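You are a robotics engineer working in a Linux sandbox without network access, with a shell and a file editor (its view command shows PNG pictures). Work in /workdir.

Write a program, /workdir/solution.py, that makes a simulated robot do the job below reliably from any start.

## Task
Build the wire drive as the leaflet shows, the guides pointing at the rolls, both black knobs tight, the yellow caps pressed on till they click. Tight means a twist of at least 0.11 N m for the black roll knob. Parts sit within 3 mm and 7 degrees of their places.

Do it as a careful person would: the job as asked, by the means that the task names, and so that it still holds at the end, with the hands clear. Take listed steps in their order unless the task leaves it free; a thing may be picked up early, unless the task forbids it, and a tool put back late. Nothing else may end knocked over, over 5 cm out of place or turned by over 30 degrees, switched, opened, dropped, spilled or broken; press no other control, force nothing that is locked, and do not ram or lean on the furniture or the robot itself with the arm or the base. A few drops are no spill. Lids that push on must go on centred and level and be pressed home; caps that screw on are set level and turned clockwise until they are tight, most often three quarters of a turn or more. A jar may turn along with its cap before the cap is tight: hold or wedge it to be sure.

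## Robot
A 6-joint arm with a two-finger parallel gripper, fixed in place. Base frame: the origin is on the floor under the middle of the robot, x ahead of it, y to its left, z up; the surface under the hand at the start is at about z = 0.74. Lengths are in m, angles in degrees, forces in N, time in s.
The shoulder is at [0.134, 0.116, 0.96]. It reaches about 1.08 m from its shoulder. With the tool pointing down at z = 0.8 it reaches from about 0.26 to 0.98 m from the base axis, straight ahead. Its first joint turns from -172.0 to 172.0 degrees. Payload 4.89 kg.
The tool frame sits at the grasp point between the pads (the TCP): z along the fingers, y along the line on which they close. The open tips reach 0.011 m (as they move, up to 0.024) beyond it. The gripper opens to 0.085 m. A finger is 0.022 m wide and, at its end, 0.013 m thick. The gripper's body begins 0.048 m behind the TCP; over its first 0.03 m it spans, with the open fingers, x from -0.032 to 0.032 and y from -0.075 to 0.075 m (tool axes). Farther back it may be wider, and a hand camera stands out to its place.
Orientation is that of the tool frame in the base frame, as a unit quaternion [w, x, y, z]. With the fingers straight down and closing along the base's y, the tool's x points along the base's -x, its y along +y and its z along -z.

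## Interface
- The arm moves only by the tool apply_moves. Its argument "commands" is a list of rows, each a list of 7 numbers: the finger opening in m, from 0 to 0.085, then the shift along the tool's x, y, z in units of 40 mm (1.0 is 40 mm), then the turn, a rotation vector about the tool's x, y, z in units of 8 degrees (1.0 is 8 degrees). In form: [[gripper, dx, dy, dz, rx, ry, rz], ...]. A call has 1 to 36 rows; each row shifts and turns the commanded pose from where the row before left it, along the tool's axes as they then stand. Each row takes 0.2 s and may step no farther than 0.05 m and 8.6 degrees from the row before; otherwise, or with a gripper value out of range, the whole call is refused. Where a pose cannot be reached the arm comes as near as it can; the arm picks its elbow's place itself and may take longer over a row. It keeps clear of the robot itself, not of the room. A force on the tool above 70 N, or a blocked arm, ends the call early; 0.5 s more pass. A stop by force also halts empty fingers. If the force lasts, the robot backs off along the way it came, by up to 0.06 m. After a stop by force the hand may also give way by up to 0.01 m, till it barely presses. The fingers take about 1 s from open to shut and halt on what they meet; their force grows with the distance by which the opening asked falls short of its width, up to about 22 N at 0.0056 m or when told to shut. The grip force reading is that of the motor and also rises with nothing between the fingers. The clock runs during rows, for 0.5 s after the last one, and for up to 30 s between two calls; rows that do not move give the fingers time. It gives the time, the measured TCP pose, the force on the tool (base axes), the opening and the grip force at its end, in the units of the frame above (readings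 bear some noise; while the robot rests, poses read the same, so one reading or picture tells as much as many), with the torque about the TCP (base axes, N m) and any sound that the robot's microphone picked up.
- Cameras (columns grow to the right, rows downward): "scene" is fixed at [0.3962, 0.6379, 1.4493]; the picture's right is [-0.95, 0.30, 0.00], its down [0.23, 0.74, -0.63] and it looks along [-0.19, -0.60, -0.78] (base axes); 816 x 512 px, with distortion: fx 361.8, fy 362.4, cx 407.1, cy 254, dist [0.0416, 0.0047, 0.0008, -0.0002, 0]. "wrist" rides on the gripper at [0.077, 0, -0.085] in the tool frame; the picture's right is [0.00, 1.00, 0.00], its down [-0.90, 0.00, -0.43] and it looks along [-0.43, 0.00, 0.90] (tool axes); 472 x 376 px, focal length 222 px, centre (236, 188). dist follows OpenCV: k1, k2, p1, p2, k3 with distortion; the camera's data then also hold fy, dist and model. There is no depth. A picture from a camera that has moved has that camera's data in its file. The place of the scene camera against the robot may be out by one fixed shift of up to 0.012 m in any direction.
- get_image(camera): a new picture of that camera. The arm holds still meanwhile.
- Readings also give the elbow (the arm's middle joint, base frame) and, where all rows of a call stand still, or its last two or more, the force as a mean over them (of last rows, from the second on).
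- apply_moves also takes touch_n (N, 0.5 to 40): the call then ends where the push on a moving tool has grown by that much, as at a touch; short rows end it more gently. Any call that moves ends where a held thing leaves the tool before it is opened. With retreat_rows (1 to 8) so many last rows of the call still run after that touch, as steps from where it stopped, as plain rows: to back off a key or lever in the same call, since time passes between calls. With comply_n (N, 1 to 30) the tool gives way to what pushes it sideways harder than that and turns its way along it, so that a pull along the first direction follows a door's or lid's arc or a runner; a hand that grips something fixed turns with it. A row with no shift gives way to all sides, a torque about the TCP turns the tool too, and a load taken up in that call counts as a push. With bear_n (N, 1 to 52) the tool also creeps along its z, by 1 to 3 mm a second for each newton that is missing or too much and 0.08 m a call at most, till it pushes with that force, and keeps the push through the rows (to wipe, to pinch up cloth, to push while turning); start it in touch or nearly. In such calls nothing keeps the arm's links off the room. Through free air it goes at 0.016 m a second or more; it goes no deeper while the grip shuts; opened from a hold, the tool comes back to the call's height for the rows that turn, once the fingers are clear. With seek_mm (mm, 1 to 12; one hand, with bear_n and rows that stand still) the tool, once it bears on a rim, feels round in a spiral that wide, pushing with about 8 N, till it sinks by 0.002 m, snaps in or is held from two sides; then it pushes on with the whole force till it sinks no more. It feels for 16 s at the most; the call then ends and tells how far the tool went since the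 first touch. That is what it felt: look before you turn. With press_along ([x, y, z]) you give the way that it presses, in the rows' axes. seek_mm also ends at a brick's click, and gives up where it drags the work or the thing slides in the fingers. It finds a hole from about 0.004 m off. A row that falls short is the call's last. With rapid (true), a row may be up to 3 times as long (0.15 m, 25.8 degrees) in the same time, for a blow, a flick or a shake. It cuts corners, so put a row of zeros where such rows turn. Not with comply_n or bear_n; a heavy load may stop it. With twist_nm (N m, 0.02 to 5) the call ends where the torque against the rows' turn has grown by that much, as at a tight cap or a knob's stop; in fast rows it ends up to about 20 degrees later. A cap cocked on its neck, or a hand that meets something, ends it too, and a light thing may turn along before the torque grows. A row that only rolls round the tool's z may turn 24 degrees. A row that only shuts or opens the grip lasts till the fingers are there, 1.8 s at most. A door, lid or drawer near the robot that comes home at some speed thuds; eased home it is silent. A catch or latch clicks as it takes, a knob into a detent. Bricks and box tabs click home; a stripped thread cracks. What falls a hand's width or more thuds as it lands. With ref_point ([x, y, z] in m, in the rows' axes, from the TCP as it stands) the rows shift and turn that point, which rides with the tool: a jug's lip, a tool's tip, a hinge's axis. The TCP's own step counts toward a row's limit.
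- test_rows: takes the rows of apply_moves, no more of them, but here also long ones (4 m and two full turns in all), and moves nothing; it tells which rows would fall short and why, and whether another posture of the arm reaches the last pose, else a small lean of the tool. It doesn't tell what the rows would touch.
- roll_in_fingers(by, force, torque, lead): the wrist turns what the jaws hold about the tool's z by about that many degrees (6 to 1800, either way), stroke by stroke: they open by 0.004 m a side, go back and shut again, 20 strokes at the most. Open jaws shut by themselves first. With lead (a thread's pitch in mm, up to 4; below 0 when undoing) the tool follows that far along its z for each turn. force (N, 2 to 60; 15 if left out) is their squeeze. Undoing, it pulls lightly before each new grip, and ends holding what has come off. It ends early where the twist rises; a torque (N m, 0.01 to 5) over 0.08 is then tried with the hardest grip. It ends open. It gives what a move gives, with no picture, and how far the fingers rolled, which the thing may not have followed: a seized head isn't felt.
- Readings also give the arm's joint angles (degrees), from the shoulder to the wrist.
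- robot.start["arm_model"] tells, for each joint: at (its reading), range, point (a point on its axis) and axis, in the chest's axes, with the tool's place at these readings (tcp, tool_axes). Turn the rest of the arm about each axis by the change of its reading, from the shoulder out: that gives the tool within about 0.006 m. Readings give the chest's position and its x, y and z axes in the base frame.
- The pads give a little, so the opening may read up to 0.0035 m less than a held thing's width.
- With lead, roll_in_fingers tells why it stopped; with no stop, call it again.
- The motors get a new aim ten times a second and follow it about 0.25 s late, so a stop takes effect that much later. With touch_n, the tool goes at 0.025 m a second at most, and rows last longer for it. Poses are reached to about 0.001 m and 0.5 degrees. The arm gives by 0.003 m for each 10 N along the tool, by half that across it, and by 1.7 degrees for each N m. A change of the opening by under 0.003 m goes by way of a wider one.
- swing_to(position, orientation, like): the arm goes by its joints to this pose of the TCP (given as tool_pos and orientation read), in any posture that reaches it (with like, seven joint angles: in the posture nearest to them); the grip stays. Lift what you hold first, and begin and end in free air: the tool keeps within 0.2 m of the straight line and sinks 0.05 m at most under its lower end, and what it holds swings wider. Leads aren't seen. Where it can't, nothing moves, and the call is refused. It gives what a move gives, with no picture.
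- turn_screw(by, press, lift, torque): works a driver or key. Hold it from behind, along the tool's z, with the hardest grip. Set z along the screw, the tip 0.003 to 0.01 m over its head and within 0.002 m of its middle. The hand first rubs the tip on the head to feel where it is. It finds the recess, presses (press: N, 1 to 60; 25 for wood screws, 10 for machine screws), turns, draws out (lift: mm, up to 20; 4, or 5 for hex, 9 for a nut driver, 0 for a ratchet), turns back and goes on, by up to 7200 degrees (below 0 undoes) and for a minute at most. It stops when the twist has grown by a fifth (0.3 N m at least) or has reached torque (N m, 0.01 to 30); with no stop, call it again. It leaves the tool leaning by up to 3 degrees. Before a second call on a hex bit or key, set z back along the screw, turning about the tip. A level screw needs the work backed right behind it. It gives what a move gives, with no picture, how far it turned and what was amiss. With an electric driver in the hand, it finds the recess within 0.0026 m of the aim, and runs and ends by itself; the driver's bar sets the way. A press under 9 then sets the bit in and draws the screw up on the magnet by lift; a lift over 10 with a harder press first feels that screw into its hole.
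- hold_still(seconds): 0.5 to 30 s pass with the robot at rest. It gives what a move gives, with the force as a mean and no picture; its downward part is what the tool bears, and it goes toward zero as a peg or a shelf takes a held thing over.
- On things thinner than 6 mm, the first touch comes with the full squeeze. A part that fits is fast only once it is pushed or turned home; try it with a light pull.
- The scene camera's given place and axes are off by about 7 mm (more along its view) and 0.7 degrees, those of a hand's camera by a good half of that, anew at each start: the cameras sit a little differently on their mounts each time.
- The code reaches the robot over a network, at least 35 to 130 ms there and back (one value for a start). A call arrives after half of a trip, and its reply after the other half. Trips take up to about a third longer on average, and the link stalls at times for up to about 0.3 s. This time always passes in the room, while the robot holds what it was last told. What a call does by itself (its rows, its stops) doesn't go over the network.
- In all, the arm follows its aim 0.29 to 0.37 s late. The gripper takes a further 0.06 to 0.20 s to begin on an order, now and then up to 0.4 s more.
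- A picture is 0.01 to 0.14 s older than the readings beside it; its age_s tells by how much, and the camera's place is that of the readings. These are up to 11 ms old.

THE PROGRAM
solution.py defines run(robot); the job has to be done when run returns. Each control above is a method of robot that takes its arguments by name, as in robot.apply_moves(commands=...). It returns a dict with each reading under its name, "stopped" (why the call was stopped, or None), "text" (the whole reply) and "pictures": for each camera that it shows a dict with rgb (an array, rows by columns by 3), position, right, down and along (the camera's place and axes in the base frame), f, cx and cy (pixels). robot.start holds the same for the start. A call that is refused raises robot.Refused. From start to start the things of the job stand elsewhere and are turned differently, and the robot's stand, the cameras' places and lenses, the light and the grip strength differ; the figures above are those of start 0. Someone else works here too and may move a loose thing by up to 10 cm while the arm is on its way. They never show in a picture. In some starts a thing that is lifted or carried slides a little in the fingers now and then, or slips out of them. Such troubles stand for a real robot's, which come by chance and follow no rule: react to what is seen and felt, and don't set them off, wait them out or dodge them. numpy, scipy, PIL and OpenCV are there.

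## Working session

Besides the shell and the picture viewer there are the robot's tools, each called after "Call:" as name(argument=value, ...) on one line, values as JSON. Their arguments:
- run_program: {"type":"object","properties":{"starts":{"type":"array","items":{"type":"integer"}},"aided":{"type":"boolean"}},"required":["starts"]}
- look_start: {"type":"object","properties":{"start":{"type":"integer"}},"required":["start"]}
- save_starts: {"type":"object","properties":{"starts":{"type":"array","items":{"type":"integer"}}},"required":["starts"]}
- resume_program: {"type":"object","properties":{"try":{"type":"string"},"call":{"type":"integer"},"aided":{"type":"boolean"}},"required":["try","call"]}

Start 0 reads:
clock: 0.0
tool_pos: [0.5151, -0.1319, 1.0362]
orientation: [0.0, 0.0, 1.0, 0.0]
contact_force: [-0.2, -0.8, 0.2]
wrist_torque: [-0.02, -0.01, 0.01]
opening: 0.0853
grasp_force: 0.1
joint angles: [-32.6, -3.1, 0.0, 108.8, 105.7, 90.0, -32.6]
elbow: [0.044, 0.0183, 1.3844]
chest position: [-0.0001, -0.0002, 0.96]
chest axes: [[1.0, 0.0, 0.0], [0.0, 1.0, 0.0], [0.0, 0.0, 1.0]]
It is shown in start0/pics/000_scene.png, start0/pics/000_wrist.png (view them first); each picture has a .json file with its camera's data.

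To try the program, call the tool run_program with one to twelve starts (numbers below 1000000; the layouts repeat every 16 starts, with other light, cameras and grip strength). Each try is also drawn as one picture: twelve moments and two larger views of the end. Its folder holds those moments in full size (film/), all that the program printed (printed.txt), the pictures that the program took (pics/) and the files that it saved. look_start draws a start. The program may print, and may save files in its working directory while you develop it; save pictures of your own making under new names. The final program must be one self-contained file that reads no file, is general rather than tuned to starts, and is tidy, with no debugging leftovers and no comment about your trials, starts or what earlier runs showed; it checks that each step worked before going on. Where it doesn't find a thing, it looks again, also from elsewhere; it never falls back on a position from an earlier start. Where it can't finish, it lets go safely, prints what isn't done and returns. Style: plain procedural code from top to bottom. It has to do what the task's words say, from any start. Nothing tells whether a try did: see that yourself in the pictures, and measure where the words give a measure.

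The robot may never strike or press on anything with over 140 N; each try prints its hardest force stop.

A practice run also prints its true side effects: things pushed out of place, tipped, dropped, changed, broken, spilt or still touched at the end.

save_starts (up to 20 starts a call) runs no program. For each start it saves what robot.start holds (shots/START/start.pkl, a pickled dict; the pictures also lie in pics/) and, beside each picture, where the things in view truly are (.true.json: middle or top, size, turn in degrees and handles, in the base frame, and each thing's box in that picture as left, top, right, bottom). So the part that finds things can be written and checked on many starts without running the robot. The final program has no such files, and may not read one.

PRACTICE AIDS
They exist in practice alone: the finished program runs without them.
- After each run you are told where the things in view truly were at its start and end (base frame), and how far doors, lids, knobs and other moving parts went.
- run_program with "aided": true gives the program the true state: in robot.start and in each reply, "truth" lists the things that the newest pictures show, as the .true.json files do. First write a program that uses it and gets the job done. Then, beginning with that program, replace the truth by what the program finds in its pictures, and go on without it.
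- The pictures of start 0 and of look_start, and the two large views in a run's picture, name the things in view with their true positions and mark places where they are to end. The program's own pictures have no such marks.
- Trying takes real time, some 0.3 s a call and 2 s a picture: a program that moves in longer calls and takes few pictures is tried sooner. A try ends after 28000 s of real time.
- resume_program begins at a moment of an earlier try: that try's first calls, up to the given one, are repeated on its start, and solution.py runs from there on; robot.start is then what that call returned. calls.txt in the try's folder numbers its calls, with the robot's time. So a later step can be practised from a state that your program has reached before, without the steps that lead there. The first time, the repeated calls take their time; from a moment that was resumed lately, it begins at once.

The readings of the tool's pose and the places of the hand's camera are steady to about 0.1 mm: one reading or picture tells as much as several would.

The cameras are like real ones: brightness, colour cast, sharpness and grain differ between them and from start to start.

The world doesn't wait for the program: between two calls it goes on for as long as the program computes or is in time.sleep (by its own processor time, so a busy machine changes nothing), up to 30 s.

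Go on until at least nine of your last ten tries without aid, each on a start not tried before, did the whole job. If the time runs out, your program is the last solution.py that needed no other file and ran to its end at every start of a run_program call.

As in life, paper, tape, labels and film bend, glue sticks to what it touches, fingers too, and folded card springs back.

```bash
cd /workdir; ls -laR . | head -60; cat start0/pics/*.json
```

```text
.:
total 16
drwxr-xr-x  4 agent agent 4096 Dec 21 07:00 .
drwxr-xr-x 22 root  root  4096 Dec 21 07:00 ..
drwxr-xr-x  2 agent agent 4096 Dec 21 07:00 pics
drwxr-xr-x  3 agent agent 4096 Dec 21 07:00 start0

./pics:
total 8
drwxr-xr-x 2 agent agent 4096 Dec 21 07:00 .
drwxr-xr-x 4 agent agent 4096 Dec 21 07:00 ..

./start0:
total 12
drwxr-xr-x 3 agent agent 4096 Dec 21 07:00 .
drwxr-xr-x 4 agent agent 4096 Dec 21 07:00 ..
drwxr-xr-x 2 agent agent 4096 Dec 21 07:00 pics

./start0/pics:
total 804
drwxr-xr-x 2 agent agent   4096 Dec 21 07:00 .
drwxr-xr-x 3 agent agent   4096 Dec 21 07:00 ..
-rw-r--r-- 1 agent agent    275 Jan  1  1970 000_scene.json
-rw-r--r-- 1 agent agent 563001 Jan  1  1970 000_scene.png
-rw-r--r-- 1 agent agent    192 Jan  1  1970 000_wrist.json
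-rw-r--r-- 1 agent agent 240222 Jan  1  1970 000_wrist.png
{"position": [0.3962, 0.6379, 1.4493], "right": [-0.9543, 0.2987, 0.0], "down": [0.2323, 0.742, -0.6289], "along": [-0.1879, -0.6002, -0.7775], "f": 361.8, "cx": 407.1, "cy": 254.0, "fy": 362.4, "dist": [0.0416, 0.0047, 0.0008, -0.0002, 0], "model": "radial", "age_s": 0.088}{"position": [0.4372, -0.1325, 1.121], "right": [-0.0012, 1.0, 0.0003], "down": [0.903, 0.001, 0.4297], "along": [0.4297, 0.0008, -0.903], "f": 222.0, "cx": 236.0, "cy": 188.0, "age_s": 0.119}
```

View /workdir/start0/pics/000_scene.png

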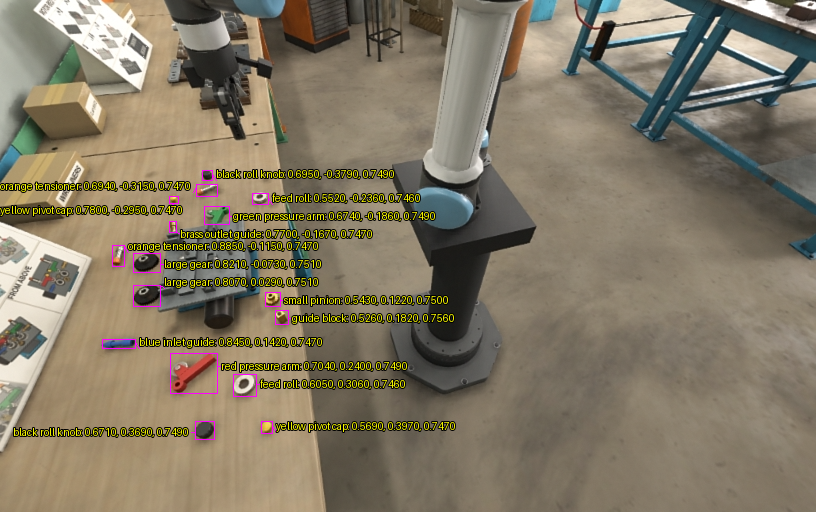

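View /workdir/start0/pics/000_wrist.png

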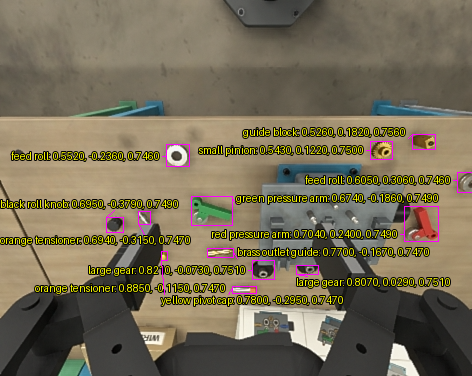

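Call:
save_starts(starts=[0,1,2,3,4,5,6,7,8,9,10,11,12,13,14,15])

```text
shots/0: start.pkl, pics/000_scene.true.json, pics/000_wrist.true.json
shots/1: start.pkl, pics/000_scene.true.json, pics/000_wrist.true.json
shots/2: start.pkl, pics/000_scene.true.json, pics/000_wrist.true.json
shots/3: start.pkl, pics/000_scene.true.json, pics/000_wrist.true.json
shots/4: start.pkl, pics/000_scene.true.json, pics/000_wrist.true.json
shots/5: start.pkl, pics/000_scene.true.json, pics/000_wrist.true.json
shots/6: start.pkl, pics/000_scene.true.json, pics/000_wrist.true.json
shots/7: start.pkl, pics/000_scene.true.json, pics/000_wrist.true.json
shots/8: start.pkl, pics/000_scene.true.json, pics/000_wrist.true.json
shots/9: start.pkl, pics/000_scene.true.json, pics/000_wrist.true.json
shots/10: start.pkl, pics/000_scene.true.json, pics/000_wrist.true.json
shots/11: start.pkl, pics/000_scene.true.json, pics/000_wrist.true.json
shots/12: start.pkl, pics/000_scene.true.json, pics/000_wrist.true.json
shots/13: start.pkl, pics/000_scene.true.json, pics/000_wrist.true.json
shots/14: start.pkl, pics/000_scene.true.json, pics/000_wrist.true.json
shots/15: start.pkl, pics/000_scene.true.json, pics/000_wrist.true.json
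```

Call:
look_start(start=1)

```text
clock: 0.0
tool_pos: [0.48, 0.2933, 1.1243]
orientation: [0.0, 0.0, 1.0, 0.0]
contact_force: [-0.2, 0.5, 0.5]
wrist_torque: [-0.01, -0.03, -0.03]
opening: 0.0853
grasp_force: 0.1
joint angles: [19.8, 0.4, 0.0, 92.4, 92.7, 90.0, 19.7]
elbow: [0.059, 0.0096, 1.3872]
chest position: [0.0, 0.0001, 0.9601]
chest axes: [[1.0, 0.0, 0.0], [0.0, 1.0, 0.0], [0.0, 0.0, 1.0]]
pictures: runs/002_start1/pics/000_scene.png, runs/002_start1/pics/000_wrist.png
```

```bash
cd /workdir; cat shots/0/pics/000_scene.true.json; echo; cat shots/0/pics/000_wrist.true.json; echo; python3 -c "
import pickle
d=pickle.load(open('shots/0/start.pkl','rb'))
for k,v in d.items():
    if k=='pictures':
        for c,p in v.items(): print(c,{a:(b.shape if a=='rgb' else b) for a,b in p.items()})
    else: print(k,v)
"; nproc; free -g; python3 -c "import cv2,scipy,numpy,sys;print(cv2.__version__,scipy.__version__,numpy.__version__,sys.version)"; pip list 2>/dev/null
```

```text
{"time_s": 0.0, "things": [{"name": "small pinion", "centre": [0.543, 0.122, 0.75], "size": [0.028, 0.028, 0.021], "yaw": -98.0, "tilt": 0, "foot_top_z": [0.74, 0.761], "box": [265, 292, 280, 306]}, {"name": "guide block", "centre": [0.526, 0.182, 0.756], "size": [0.016, 0.014, 0.033], "yaw": 26.0, "tilt": 0, "foot_top_z": [0.74, 0.773], "box": [275, 310, 288, 324]}, {"name": "blue inlet guide", "centre": [0.845, 0.142, 0.747], "size": [0.056, 0.014, 0.014], "yaw": 168.0, "tilt": 0, "foot_top_z": [0.74, 0.755], "box": [102, 339, 135, 348]}, {"name": "brass outlet guide", "centre": [0.77, -0.167, 0.747], "size": [0.056, 0.014, 0.014], "yaw": -81.0, "tilt": 0, "foot_top_z": [0.74, 0.755], "box": [169, 221, 176, 232]}, {"name": "large gear", "centre": [0.807, 0.029, 0.751], "size": [0.047, 0.047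, 0.022], "yaw": -55.0, "tilt": 0, "foot_top_z": [0.74, 0.761], "box": [133, 285, 160, 306]}, {"name": "feed roll", "centre": [0.605, 0.306, 0.746], "size": [0.037, 0.037, 0.012], "yaw": -50.0, "tilt": 0, "foot_top_z": [0.74, 0.752], "box": [233, 374, 256, 396]}, {"name": "red pressure arm", "centre": [0.704, 0.24, 0.749], "size": [0.082, 0.054, 0.019], "yaw": 32.0, "tilt": 0, "foot_top_z": [0.74, 0.759], "box": [170, 353, 217, 393]}, {"name": "orange tensioner", "centre": [0.694, -0.315, 0.747], "size": [0.056, 0.015, 0.015], "yaw": 23.0, "tilt": 0, "foot_top_z": [0.74, 0.755], "box": [196, 184, 217, 196]}, {"name": "large gear", "centre": [0.821, -0.073, 0.751], "size": [0.047, 0.047, 0.022], "yaw": -70.0, "tilt": 0, "foot_top_z": [0.74, 0.761], "box": [133, 253, 160, 272]}, {"name": "feed roll", "centre": [0.552, -0.236, 0.746], "size": [0.037, 0.037, 0.012], "yaw": 30.0, "tilt": 0, "foot_top_z": [0.74, 0.752], "box": [252, 193, 268, 204]}, {"name": "green pressure arm", "centre": [0.674, -0.186, 0.749], "size": [0.082, 0.054, 0.019], "yaw": 70.0, "tilt": 0, "foot_top_z": [0.74, 0.759], "box": [204, 206, 229, 224]}, {"name": "orange tensioner", "centre": [0.885, -0.115, 0.747], "size": [0.056, 0.015, 0.015], "yaw": 88.0, "tilt": 0, "foot_top_z": [0.74, 0.755], "box": [112, 245, 124, 266]}, {"name": "black roll knob", "centre": [0.671, 0.369, 0.749], "size": [0.025, 0.025, 0.019], "yaw": 170.0, "tilt": 0, "foot_top_z": [0.74, 0.759], "box": [195, 421, 214, 439]}, {"name": "yellow pivot cap", "centre": [0.569, 0.397, 0.747], "size": [0.016, 0.016, 0.014], "yaw": 51.0, "tilt": 0, "foot_top_z": [0.74, 0.754], "box": [261, 421, 272, 433]}, {"name": "black roll knob", "centre": [0.695, -0.379, 0.749], "size": [0.025, 0.025, 0.019], "yaw": 150.0, "tilt": 0, "foot_top_z": [0.74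, 0.759], "box": [202, 170, 212, 180]}, {"name": "yellow pivot cap", "centre": [0.78, -0.295, 0.747], "size": [0.016, 0.016, 0.014], "yaw": -38.0, "tilt": 0, "foot_top_z": [0.74, 0.754], "box": [169, 196, 178, 203]}]}
{"time_s": 0.0, "things": [{"name": "small pinion", "centre": [0.543, 0.122, 0.75], "size": [0.028, 0.028, 0.021], "yaw": -98.0, "tilt": 0, "foot_top_z": [0.74, 0.761], "box": [370, 141, 392, 159]}, {"name": "guide block", "centre": [0.526, 0.182, 0.756], "size": [0.016, 0.014, 0.033], "yaw": 26.0, "tilt": 0, "foot_top_z": [0.74, 0.773], "box": [412, 134, 435, 149]}, {"name": "blue inlet guide", "centre": [0.845, 0.142, 0.747], "size": [0.056, 0.014, 0.014], "yaw": 168.0, "tilt": 0, "foot_top_z": [0.74, 0.755]}, {"name": "brass outlet guide", "centre": [0.77, -0.167, 0.747], "size": [0.056, 0.014, 0.014], "yaw": -81.0, "tilt": 0, "foot_top_z": [0.74, 0.755], "box": [207, 248, 233, 257]}, {"name": "large gear", "centre": [0.807, 0.029, 0.751], "size": [0.047, 0.047, 0.022], "yaw": -55.0, "tilt": 0, "foot_top_z": [0.74, 0.761], "box": [296, 265, 318, 274]}, {"name": "feed roll", "centre": [0.605, 0.306, 0.746], "size": [0.037, 0.037, 0.012], "yaw": -50.0, "tilt": 0, "foot_top_z": [0.74, 0.752], "box": [457, 172, 472, 192]}, {"name": "red pressure arm", "centre": [0.704, 0.24, 0.749], "size": [0.082, 0.054, 0.019], "yaw": 32.0, "tilt": 0, "foot_top_z": [0.74, 0.759], "box": [404, 206, 438, 241]}, {"name": "orange tensioner", "centre": [0.694, -0.315, 0.747], "size": [0.056, 0.015, 0.015], "yaw": 23.0, "tilt": 0, "foot_top_z": [0.74, 0.755], "box": [138, 211, 150, 224]}, {"name": "large gear", "centre": [0.821, -0.073, 0.751], "size": [0.047, 0.047, 0.022], "yaw": -70.0, "tilt": 0, "foot_top_z": [0.74, 0.761], "box": [252, 260, 274, 279]}, {"name": "feed roll",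 "centre": [0.552, -0.236, 0.746], "size": [0.037, 0.037, 0.012], "yaw": 30.0, "tilt": 0, "foot_top_z": [0.74, 0.752], "box": [166, 144, 189, 166]}, {"name": "green pressure arm", "centre": [0.674, -0.186, 0.749], "size": [0.082, 0.054, 0.019], "yaw": 70.0, "tilt": 0, "foot_top_z": [0.74, 0.759], "box": [191, 196, 232, 225]}, {"name": "orange tensioner", "centre": [0.885, -0.115, 0.747], "size": [0.056, 0.015, 0.015], "yaw": 88.0, "tilt": 0, "foot_top_z": [0.74, 0.755], "box": [232, 286, 256, 293]}, {"name": "black roll knob", "centre": [0.671, 0.369, 0.749], "size": [0.025, 0.025, 0.019], "yaw": 170.0, "tilt": 0, "foot_top_z": [0.74, 0.759]}, {"name": "yellow pivot cap", "centre": [0.569, 0.397, 0.747], "size": [0.016, 0.016, 0.014], "yaw": 51.0, "tilt": 0, "foot_top_z": [0.74, 0.754]}, {"name": "black roll knob", "centre": [0.695, -0.379, 0.749], "size": [0.025, 0.025, 0.019], "yaw": 150.0, "tilt": 0, "foot_top_z": [0.74, 0.759], "box": [106, 217, 123, 232]}, {"name": "yellow pivot cap", "centre": [0.78, -0.295, 0.747], "size": [0.016, 0.016, 0.014], "yaw": -38.0, "tilt": 0, "foot_top_z": [0.74, 0.754], "box": [161, 251, 167, 260]}]}
stopped None
text clock: 0.0
tool_pos: [0.5151, -0.1319, 1.0362]
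orientation: [0.0, 0.0, 1.0, 0.0]
contact_force: [-0.2, -0.8, 0.2]
wrist_torque: [-0.02, -0.01, 0.01]
opening: 0.0853
grasp_force: 0.1
joint angles: [-32.6, -3.1, 0.0, 108.8, 105.7, 90.0, -32.6]
elbow: [0.044, 0.0183, 1.3844]
chest position: [-0.0001, -0.0002, 0.96]
chest axes: [[1.0, 0.0, 0.0], [0.0, 1.0, 0.0], [0.0, 0.0, 1.0]]
clock 0.0
tool_pos [0.5151, -0.1319, 1.0362]
orientation [0.0, 0.0, 1.0, 0.0]
contact_force [-0.2, -0.8, 0.2]
wrist_torque [-0.02, -0.01, 0.01]
opening 0.0853
grasp_force 0.1
joint angles [-32.6, -3.1, 0.0, 108.8, 105.7, 90.0, -32.6]
elbow [0.044, 0.0183, 1.3844]
chest position [-0.0001, -0.0002, 0.96]
chest axes [[1.0, 0.0, 0.0], [0.0, 1.0, 0.0], [0.0, 0.0, 1.0]]
scene {'position': array([0.3962, 0.6379, 1.4493]), 'right': array([-0.9543,  0.2987,  0.    ]), 'down': array([ 0.2323,  0.742 , -0.6289]), 'along': array([-0.1879, -0.6002, -0.7775]), 'f': 361.8, 'cx': 407.1, 'cy': 254.0, 'fy': 362.4, 'dist': array([ 0.0416,  0.0047,  0.0008, -0.0002,  0.    ]), 'model': 'radial', 'age_s': 0.088, 'rgb': (512, 816, 3)}
wrist {'position': array([ 0.4372, -0.1325,  1.121 ]), 'right': array([-1.2e-03,  1.0e+00,  3.0e-04]), 'down': array([0.903 , 0.001 , 0.4297]), 'along': array([ 4.297e-01,  8.000e-04, -9.030e-01]), 'f': 222.0, 'cx': 236.0, 'cy': 188.0, 'age_s': 0.119, 'rgb': (376, 472, 3)}
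arm_model {'at': [-32.59, -3.08, 0.0, 108.8, 105.72, 90.0, -32.59], 'range': [[-170.0, 170.0], [-95.0, 112.0], [0.0, 0.0], [2.0, 164.0], [-66.0, 273.0], [-170.0, 170.0], [-175.0, 175.0]], 'point': [[0.06, 0.0, 0.0], [0.1343, 0.1163, 0.0], [0.1343, 0.1163, 0.0], [0.0445, 0.0182, 0.4244], [0.3625, -0.185, 0.3182], [0.4309, -0.078, 0.3182], [0.5151, -0.1319, 0.2182]], 'axis': [[0.0, 0.0, 1.0], [0.5386, 0.8426, 0.0], [0.0, 0.0, 0.0], [0.5386, 0.8426, 0.0], [-0.5386, -0.8426, 0.0], [-0.8426, 0.5386, 0.0], [0.0, 0.0, -1.0]], 'slides': [False, False, False, False, False, False, False], 'tcp': [0.5151, -0.1319, 0.0761], 'tool_axes': [[-1.0, 0.0, 0.0], [0.0, 1.0, 0.0], [0.0, 0.0, -1.0]]}
2
               total        used        free      shared  buff/cache   available
Mem:               3           0           3           0           0           3
Swap:              0           0           0
4.12.0 1.16.1 2.3.5 3.13.15 (main, Aug  5 2026, 12:25:43) [GCC 15.3.0]
```

View /workdir/runs/002_start1/pics/000_scene.png

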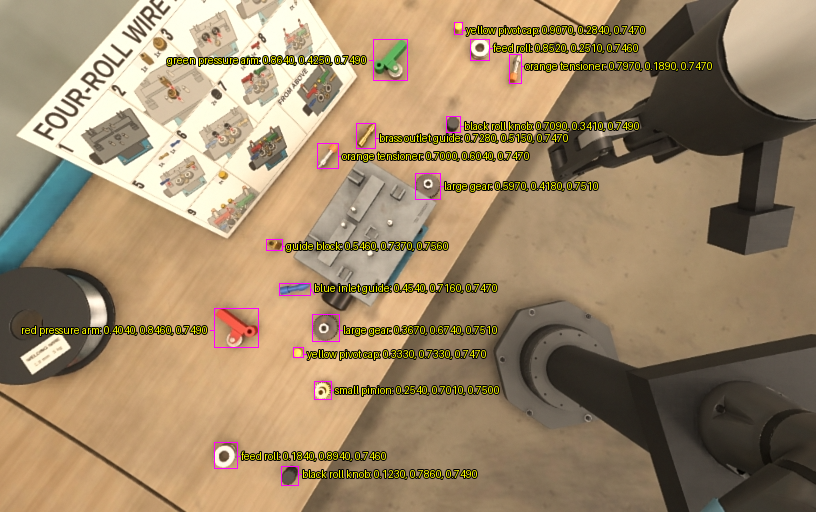

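View /workdir/runs/002_start1/pics/000_wrist.png

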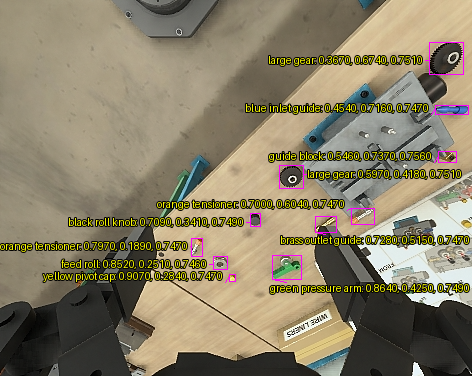

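```bash
cd /workdir; mkdir -p dev v; cat > dev/ov.py <<'E'
import pickle,numpy as np,cv2,json
for g in range(2):
    ims=[]
    for s in range(g*8,g*8+8):
        d=pickle.load(open(f'shots/{s}/start.pkl','rb'))
        im=d['pictures']['scene']['rgb'][:,:,::-1].copy()
        im=cv2.resize(im,(816,512))
        cv2.putText(im,str(s),(10,40),0,1.3,(0,0,255),3)
        ims.append(im)
        print(s,d['tool_pos'],d['orientation'],d['joint angles'],d['pictures']['scene']['position'],d['pictures']['scene']['f'],d['pictures']['scene']['rgb'].shape,d['pictures']['wrist']['f'],d['pictures']['wrist']['rgb'].shape,d['chest position'])
    cv2.imwrite(f'v/ov{g}.jpg',np.vstack([np.hstack(ims[i:i+2]) for i in range(0,8,2)]))
E
python3 dev/ov.py
```

```text
0 [0.5151, -0.1319, 1.0362] [0.0, 0.0, 1.0, 0.0] [-32.6, -3.1, 0.0, 108.8, 105.7, 90.0, -32.6] [0.3962 0.6379 1.4493] 361.8 (512, 816, 3) 222.0 (376, 472, 3) [-0.0001, -0.0002, 0.96]
1 [0.48, 0.2933, 1.1243] [0.0, 0.0, 1.0, 0.0] [19.8, 0.4, 0.0, 92.4, 92.7, 90.0, 19.7] [0.4017 0.4997 1.4449] 353.3 (512, 816, 3) 222.0 (376, 472, 3) [0.0, 0.0001, 0.9601]
2 [-0.0584, 0.5574, 1.1122] [0.0, 0.0, 1.0, 0.0] [88.4, 8.5, 0.0, 85.3, 93.8, 90.0, 88.4] [0.0527 0.6415 1.4469] 289.7 (512, 816, 3) 222.0 (376, 472, 3) [-0.0, -0.0001, 0.9599]
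3 [-0.0297, 0.5427, 1.0633] [0.0, 0.0, 1.0, 0.0] [85.3, 6.6, 0.0, 94.7, 101.3, 90.0, 85.2] [0.2172 0.6463 1.4454] 332.6 (512, 816, 3) 222.0 (376, 472, 3) [0.0001, -0.0001, 0.96]
4 [0.3737, -0.2878, 1.0461] [0.0, 0.0, 1.0, 0.0] [-60.9, -10.5, 0.0, 113.7, 103.2, 90.0, -60.9] [ 0.0633 -0.6454  1.2906] 360.0 (512, 816, 3) 222.0 (376, 472, 3) [0.0001, -0.0001, 0.96]
5 [0.3067, 0.3264, 1.0823] [0.0, 0.0, 1.0, 0.0] [33.8, -14.0, 0.0, 111.0, 97.0, 90.0, 33.8] [0.3985 0.5004 1.4449] 333.8 (512, 816, 3) 222.0 (376, 472, 3) [0.0, -0.0001, 0.9601]
6 [0.28, 0.5309, 1.075] [0.0, 0.0, 1.0, 0.0] [54.0, 9.7, 0.0, 89.4, 99.1, 90.0, 54.0] [ 0.2347 -0.637   1.4602] 330.8 (512, 816, 3) 222.0 (376, 472, 3) [-0.0001, 0.0001, 0.96]
7 [-0.0248, 0.528, 1.111] [0.0, 0.0, 1.0, 0.0] [84.6, 3.6, 0.0, 90.9, 94.6, 90.0, 84.6] [ 0.3922 -0.4852  1.4538] 313.4 (512, 816, 3) 222.0 (376, 472, 3) [-0.0001, 0.0001, 0.9601]
8 [0.0499, -0.4841, 1.1304] [0.0, 0.0, 1.0, 0.0] [-107.2, -3.6, 0.0, 95.3, 91.7, 90.0, -107.2] [ 0.2186 -0.6417  1.4466] 265.9 (512, 816, 3) 222.0 (376, 472, 3) [-0.0, -0.0002, 0.9599]
9 [0.4014, -0.1676, 1.0918] [0.0, 0.0, 1.0, -0.001] [-46.8, -18.5, 0.0, 112.8, 94.3, 90.1, -46.8] [ 0.2312 -0.4986  1.4483] 381.3 (512, 816, 3) 222.0 (376, 472, 3) [-0.0, -0.0001, 0.9602]
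10 [0.5752, 0.1719, 1.1014] [0.0, 0.0, 1.0, 0.0] [4.2, 4.9, 0.0, 90.9, 95.8, 90.0, 4.1] [0.0607 0.5079 1.4498] 265.9 (512, 816, 3) 222.0 (376, 472, 3) [0.0001, -0.0, 0.9598]
11 [0.6212, 0.0621, 1.0565] [0.0, 0.0, 1.0, 0.0] [-7.4, 8.8, 0.0, 93.1, 101.9, 90.0, -7.4] [0.2272 0.4997 1.2862] 265.9 (512, 816, 3) 222.0 (376, 472, 3) [-0.0001, 0.0001, 0.96]
12 [0.4015, -0.2422, 1.0269] [0.0, 0.0, 1.0, 0.0] [-54.0, -10.9, 0.0, 116.9, 106.0, 90.0, -54.0] [0.227  0.4885 1.4499] 393.3 (512, 816, 3) 222.0 (376, 472, 3) [0.0001, 0.0001, 0.9599]
13 [0.1426, 0.447, 1.0595] [0.0, 0.0, 1.0, 0.0] [62.4, -6.7, 0.0, 108.5, 101.9, 90.0, 62.4] [ 0.0529 -0.4856  1.4511] 410.9 (512, 816, 3) 222.0 (376, 472, 3) [-0.0001, -0.0, 0.9601]
14 [0.5531, -0.0903, 1.0804] [0.0, 0.0, 1.0, 0.0] [-25.9, -0.5, 0.0, 99.7, 99.2, 90.0, -25.9] [ 0.2242 -0.4853  1.4519] 304.3 (512, 816, 3) 222.0 (376, 472, 3) [0.0, 0.0001, 0.9601]
15 [0.1966, 0.5603, 1.0397] [0.0, 0.0, 1.0, 0.0] [62.9, 11.0, 0.0, 93.1, 104.1, 90.0, 62.9] [ 0.3976 -0.6356  1.4511] 334.6 (512, 816, 3) 222.0 (376, 472, 3) [0.0, 0.0001, 0.9599]
```

View /workdir/v/ov0.jpg

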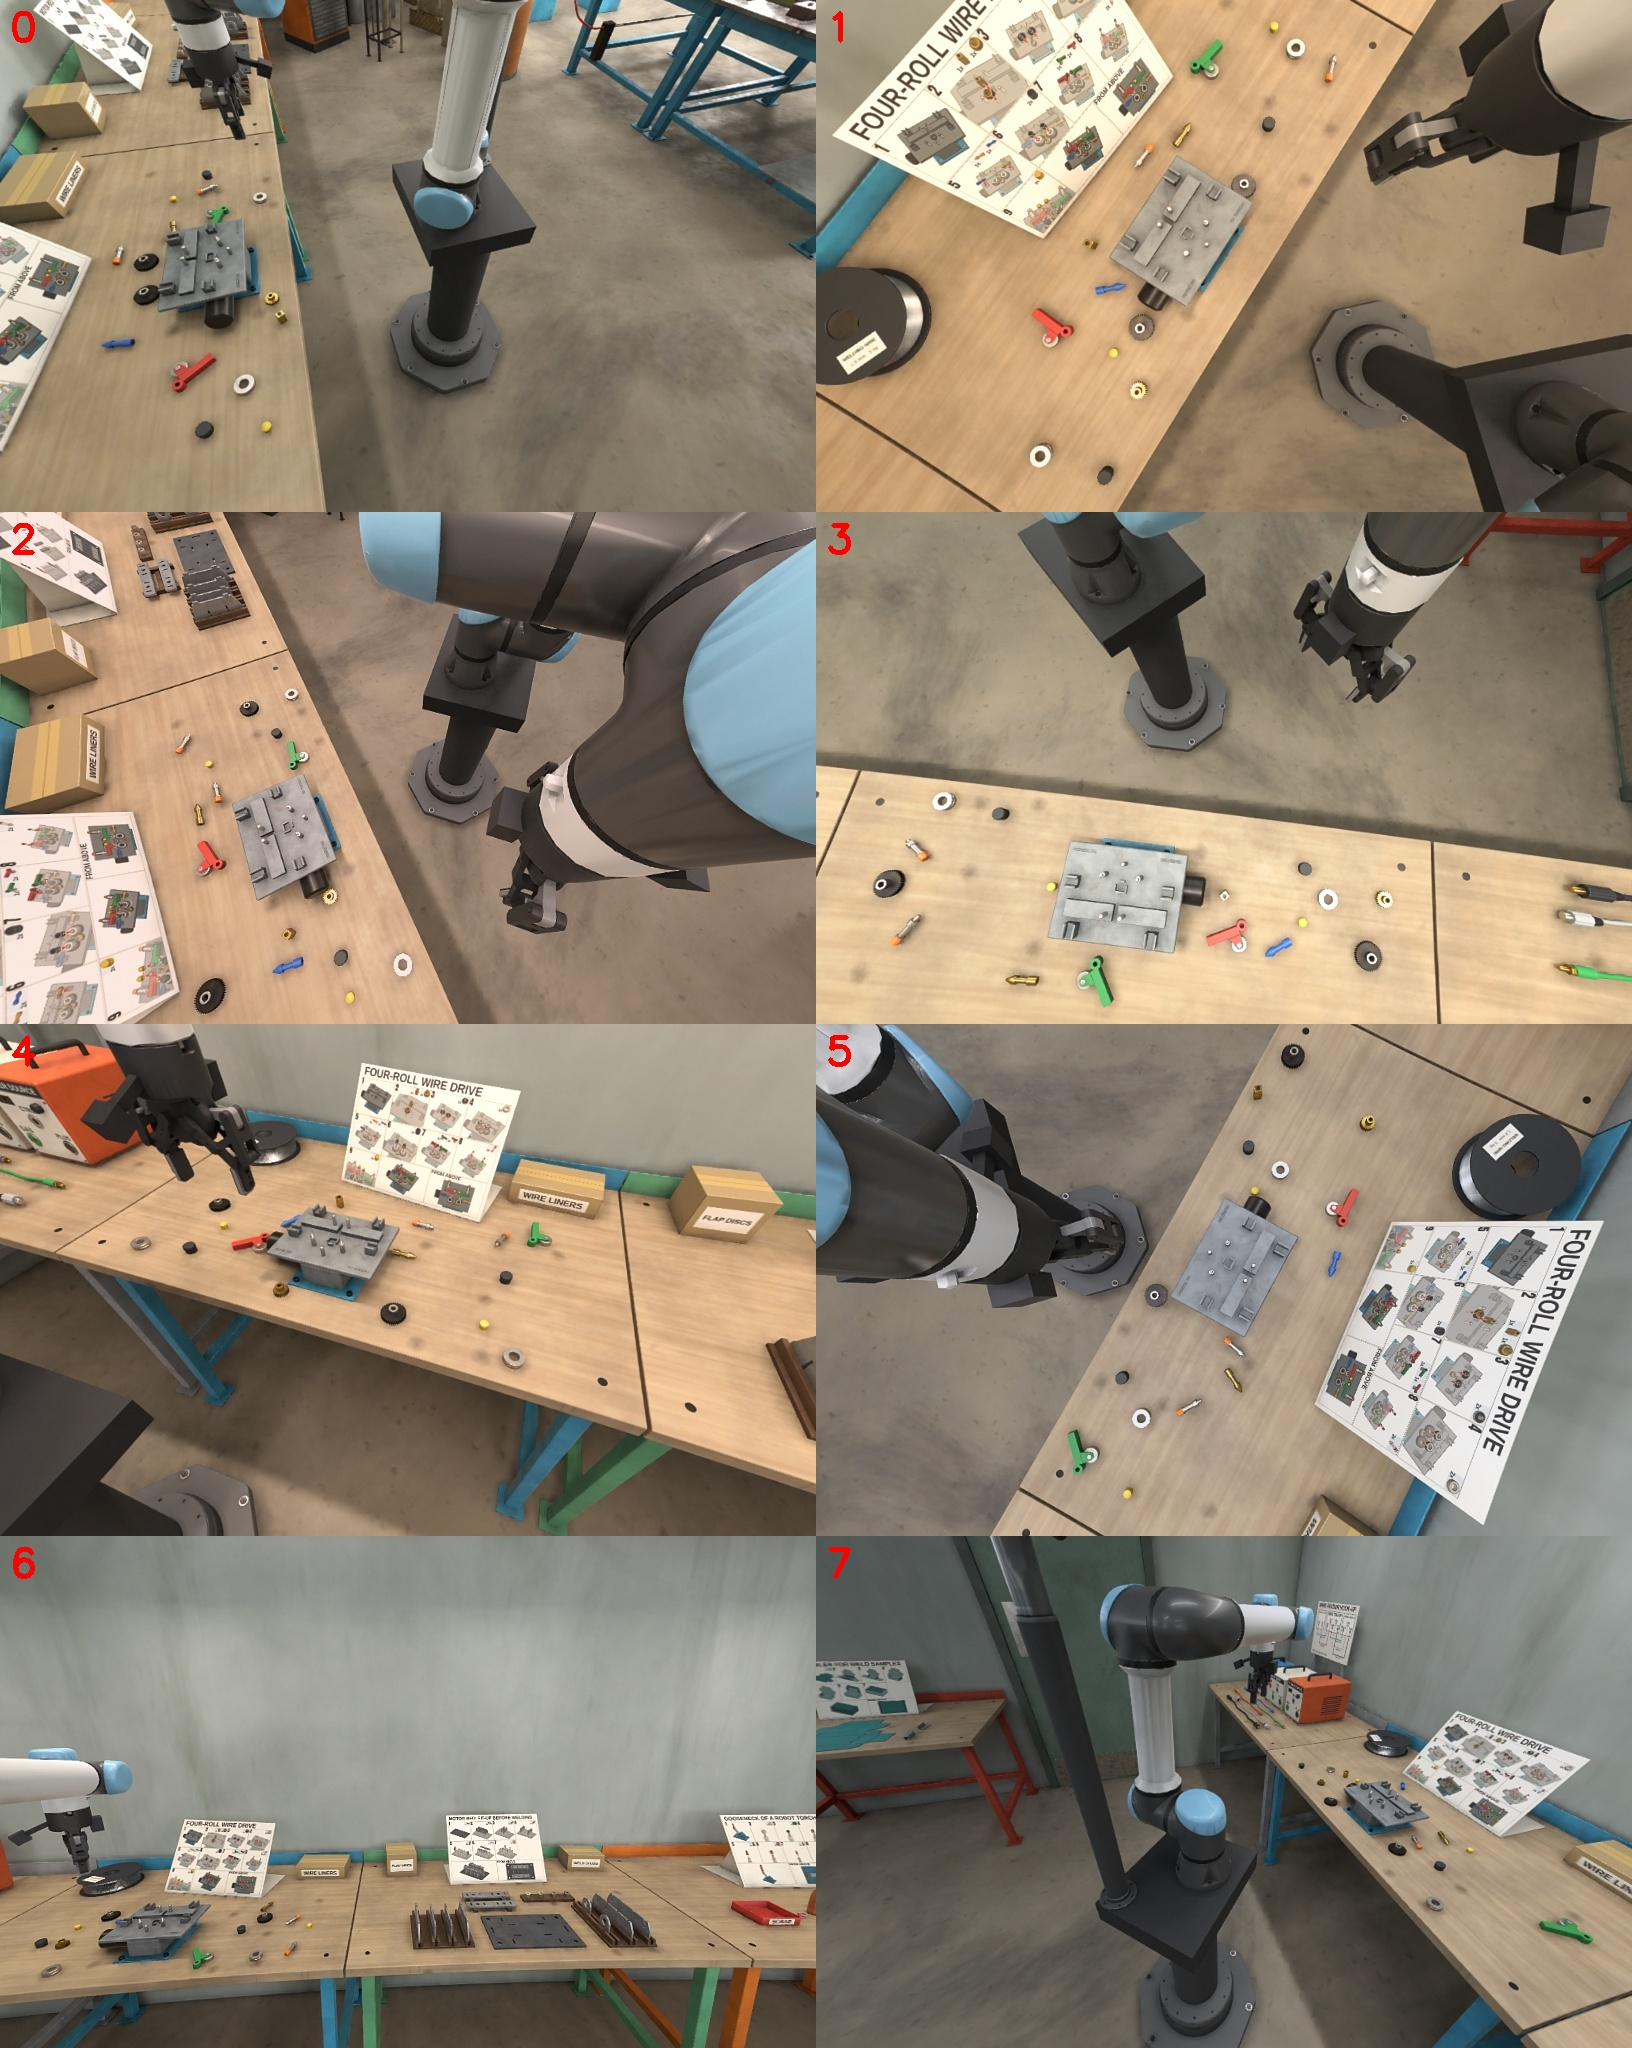

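View /workdir/v/ov1.jpg

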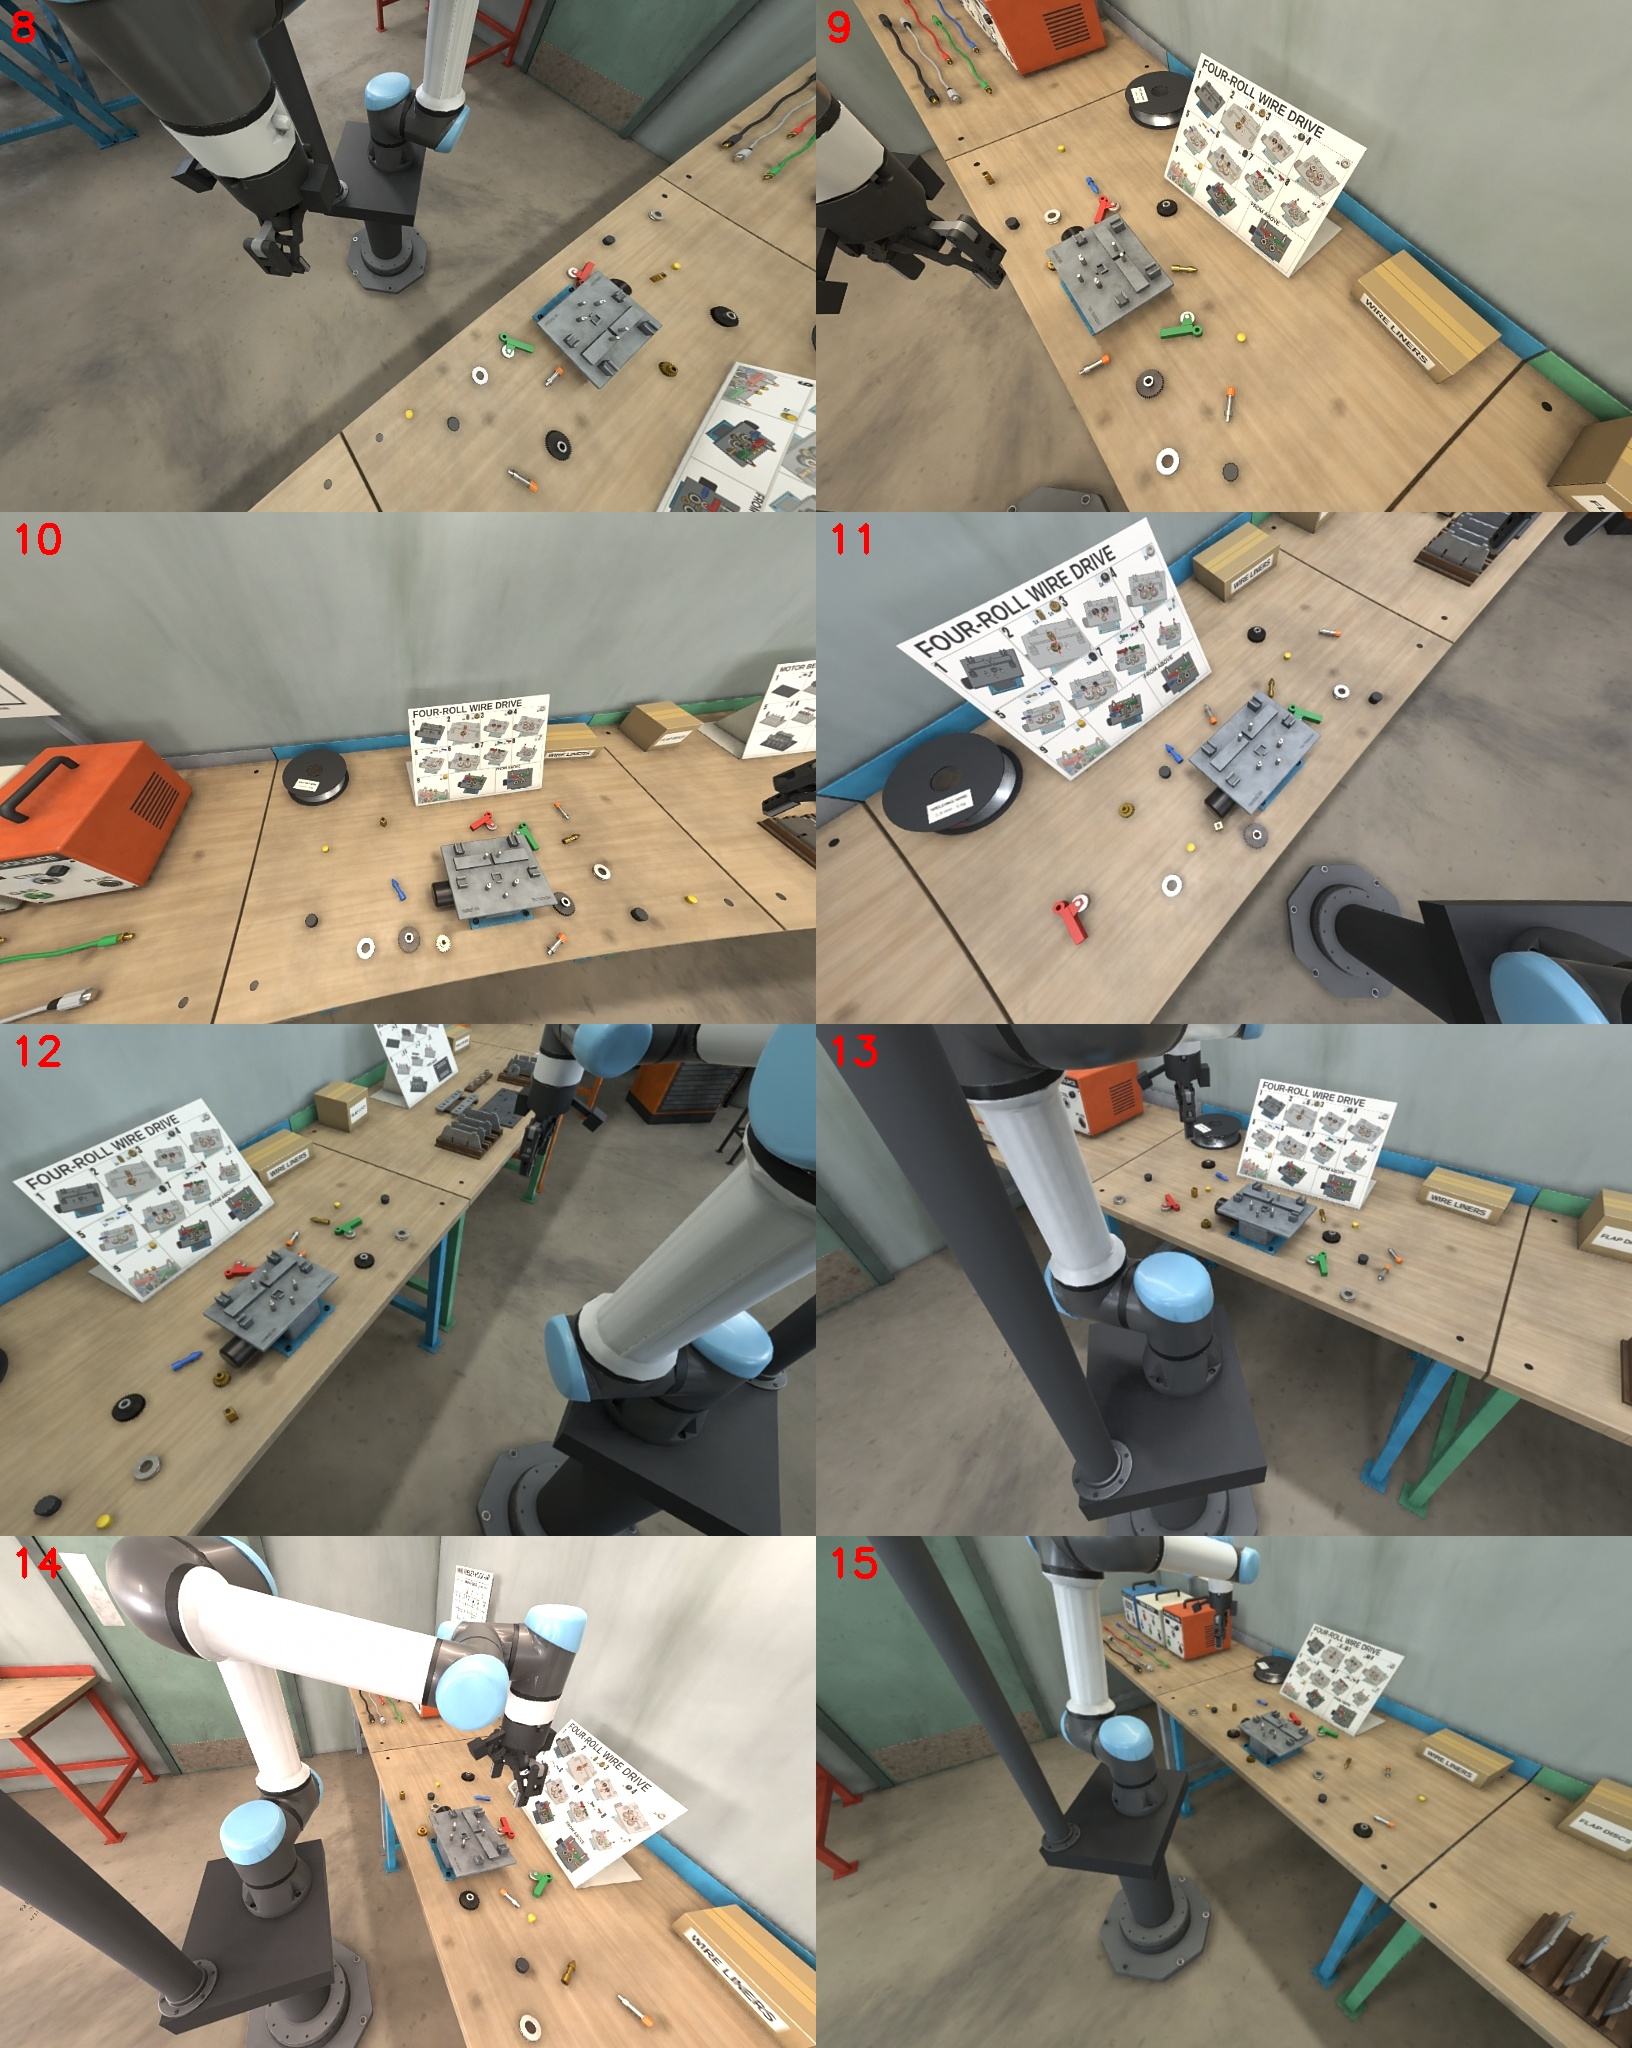

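```bash
cd /workdir; cat > dev/lay.py <<'E'
import pickle,numpy as np,json
for s in range(16):
    T={}
    th=json.load(open(f'shots/{s}/pics/000_scene.true.json'))['things']
    P=np.array([t['centre'] for t in th])
    r=np.hypot(P[:,0],P[:,1]); a=np.degrees(np.arctan2(P[:,1],P[:,0]))
    D=np.linalg.norm(P[:,None,:2]-P[None,:,:2],axis=2)+np.eye(len(P))
    print(s,len(th),'r %.2f-%.2f'%(r.min(),r.max()),'a %.0f..%.0f'%(a.min(),a.max()),'mean',P.mean(0).round(3),'mind %.3f'%D.min(),set(t['tilt'] for t in th),set(t['foot_top_z'][0] for t in th), set(k for t in th for k in t)-{'name','centre','size','yaw','tilt','foot_top_z','box'})
E
python3 dev/lay.py; cat shots/4/pics/000_scene.true.json | head -c 300
```

```text
0 16 r 0.56-0.89 a -29..35 mean [0.696 0.001 0.749] mind 0.062 {0} {0.74} set()
1 16 r 0.73-0.96 a 13..81 mean [0.551 0.57  0.749] mind 0.064 {0} {0.74} set()
2 16 r 0.59-0.97 a 21..88 mean [0.409 0.595 0.749] mind 0.055 {0} {0.74} set()
3 16 r 0.62-0.97 a 18..88 mean [0.412 0.619 0.749] mind 0.067 {0} {0.74} set()
4 16 r 0.48-1.09 a -59..14 mean [ 0.6   -0.342  0.749] mind 0.082 {0} {0.74} set()
5 16 r 0.49-0.90 a 11..95 mean [0.355 0.509 0.749] mind 0.069 {0} {0.74} set()
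6 16 r 0.62-0.94 a 19..78 mean [0.48  0.579 0.749] mind 0.065 {0} {0.74} set()
7 14 r 0.63-0.96 a 19..82 mean [0.477 0.566 0.749] mind 0.070 {0} {0.74} set()
8 15 r 0.70-1.03 a -73..-5 mean [ 0.617 -0.494  0.749] mind 0.075 {0} {0.74} set()
9 16 r 0.47-0.97 a -60..13 mean [ 0.607 -0.208  0.749] mind 0.087 {0} {0.74} set()
10 16 r 0.47-0.90 a 8..85 mean [0.391 0.485 0.749] mind 0.076 {0} {0.74} set()
11 16 r 0.51-0.90 a 10..78 mean [0.491 0.435 0.749] mind 0.050 {0} {0.74} set()
12 16 r 0.70-1.01 a -20..40 mean [0.797 0.152 0.749] mind 0.078 {0} {0.74} set()
13 16 r 0.49-0.88 a 18..95 mean [0.344 0.491 0.749] mind 0.053 {0} {0.74} set()
14 16 r 0.48-0.83 a -37..34 mean [ 0.599 -0.007  0.749] mind 0.054 {0} {0.74} set()
15 16 r 0.45-0.89 a 2..82 mean [0.473 0.382 0.749] mind 0.043 {0} {0.74} set()
{"time_s": 0.0, "things": [{"name": "small pinion", "centre": [0.447, -0.255, 0.75], "size": [0.028, 0.028, 0.021], "yaw": 49.0, "tilt": 0, "foot_top_z": [0.74, 0.761], "box": [273, 258, 290, 274]}, {"name": "guide block", "centre": [0.763, -0.232, 0.756], "size": [0.016, 0.014, 0.033], "yaw": 59.0,
```

```bash
cd /workdir; cat > dev/geo.py <<'E'
import numpy as np,cv2,json,pickle
def cam(path):
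    c=json.load(open(path.replace('.png','.json')))
    c={k:(np.array(v) if isinstance(v,list) else v) for k,v in c.items()}
    c['rgb']=cv2.imread(path)[:,:,::-1].copy()
    return c
def ray(c,u,v):
    if 'dist' in c:
        K=np.array([[c['f'],0,c['cx']],[0,c['fy'],c['cy']],[0,0,1.]])
        x,y=cv2.undistortPoints(np.array([[[u,v]]],float),K,np.array(c['dist'],float))[0,0]
    else: x,y=(u-c['cx'])/c['f'],(v-c['cy'])/c['f']
    return c['along']+x*c['right']+y*c['down']
def onz(c,u,v,z):
    r=ray(c,u,v); return c['position']+r*(z-c['position'][2])/r[2]
def tri(obs):
    A=np.zeros((3,3));b=np.zeros(3)
    for c,u,v in obs:
        r=ray(c,u,v);r/=np.linalg.norm(r);M=np.eye(3)-np.outer(r,r);A+=M;b+=M@c['position']
    return np.linalg.solve(A,b)
E
python3 -c "
import sys;sys.path.insert(0,'dev')
from geo import *
c=cam('shots/0/pics/000_scene.png')
for u,v in [(90,257),(0,450)]: print(onz(c,u,v,0.74))
for u,v in [(160,308),(245,298),(242,219),(170,228)]: print(onz(c,u,v,0.80))
c=cam('shots/11/pics/000_scene.png')
for u,v in [(250,268),(396,163)]: print(onz(c,u,v,0.74))
"
```

```text
[ 0.96166962 -0.13118633  0.74      ]
[1.0020192 0.2884653 0.74     ]
[0.75794274 0.12090873 0.8       ]
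[0.59680674 0.1479834  0.8       ]
[ 0.59656873 -0.09214869  0.8       ]
[ 0.75909355 -0.11053747  0.8       ]
[0.41904054 0.82664997 0.74      ]
[0.68461644 0.51007428 0.74      ]
```

```bash
cd /workdir; python3 -c "
import sys;sys.path.insert(0,'dev')
from geo import *
c=cam('shots/11/pics/000_scene.png')
A=onz(c,250,268,0.74);B=onz(c,396,163,0.74);e=(B-A)/np.linalg.norm(B-A)
for P,(u,v) in [(A,(81,130)),(B,(330,5))]:
    r=ray(c,u,v);t=(P-c['position'])@e/(r@e);Q=c['position']+t*r;d=Q-P;print(d,np.linalg.norm(d),np.degrees(np.arctan2(np.hypot(*d[:2]),d[2])))
"
cat > dev/base.py <<'E'
import numpy as np, cv2, json, pickle, time
from scipy.spatial.transform import Rotation as Rot
S={}
def note(r):
    S['r']=r; S['p']=np.array(r['tool_pos'],float); q=r['orientation']; S['R']=Rot.from_quat([q[1],q[2],q[3],q[0]]).as_matrix()
    return r
def down(yaw,tilt=0):
    return Rot.from_euler('z',yaw,degrees=True).as_matrix()@Rot.from_euler('y',-tilt,degrees=True).as_matrix()@np.diag([-1.,1,-1])
def rows_to(p0,R0,p1,R1,g,step=0.045,turn=8):
    rv=Rot.from_matrix(R0.T@R1).as_rotvec()
    n=max(1,int(np.ceil(np.linalg.norm(p1-p0)/step)),int(np.ceil(np.degrees(np.linalg.norm(rv))/turn)))
    rows=[];R=R0
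    for i in range(n):
        rows.append([g,*(R.T@(p1-p0)/n/0.04),*(np.degrees(rv)/n/8)])
        R=R@Rot.from_rotvec(rv/n).as_matrix()
    return [[float(x) for x in r] for r in rows]
def go(robot,p,R,g,step=0.045,turn=8,**kw):
    rows=rows_to(S['p'],S['R'],np.array(p,float),R,g,step,turn)
    for i in range(0,len(rows),36):
        r=note(robot.apply_moves(commands=rows[i:i+36],**kw))
        if r['stopped']: print('STOP',r['stopped']);break
    return r
def snap(robot,name):
    r=robot.get_image(camera='wrist'); c=r['pictures']['wrist']
    pickle.dump({'cam':c,'p':S['p'],'R':S['R'],'truth':r.get('truth')},open(name+'.pkl','wb'))
    return c
E
cat dev/base.py > solution.py; cat >> solution.py <<'E'
def run(robot):
    note(robot.start)
    print(robot.start.keys())
    A=np.array([0.962,-0.131,0.74]);B=np.array([1.002,0.288,0.74]);e=(B-A)/np.linalg.norm(B-A)
    back=np.array([e[1],-e[0],0]);yaw=np.degrees(np.arctan2(back[1],back[0]))
    t=np.radians(30);up=back*np.sin(t)+np.array([0,0,np.cos(t)]);n=-back*np.cos(t)+np.array([0,0,np.sin(t)])
    R=down(yaw,35)
    off=R@np.array([0.077,0,-0.085])
    t0=time.time()
    r=go(robot,(A+B)/2+up*0.15+n*0.28-off,R,0.085); print(r.keys(),r['text'],time.time()-t0)
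    snap(robot,'leaf_far')
    for j,h in enumerate([0.21,0.12,0.06]):
        for i,w in enumerate([0.06,0.16,0.26,0.36][::(1 if j%2==0 else -1)]):
            p=A+e*w+up*(h+0.0)+n*0.165-off
            r=go(robot,p,R,0.085); print(p,S['p'],r['clock'])
            snap(robot,f'leaf_{j}_{int(w*100)}')
    go(robot,[0.7,0.0,1.0],down(0),0.085)
    print(time.time()-t0)
E
```

```text
[0.1180467  0.09902959 0.24909921] 0.2929032276649256 31.73947808466253
[0.1198056  0.10050513 0.25578617] 0.2998019778276439 31.44034442255551
```

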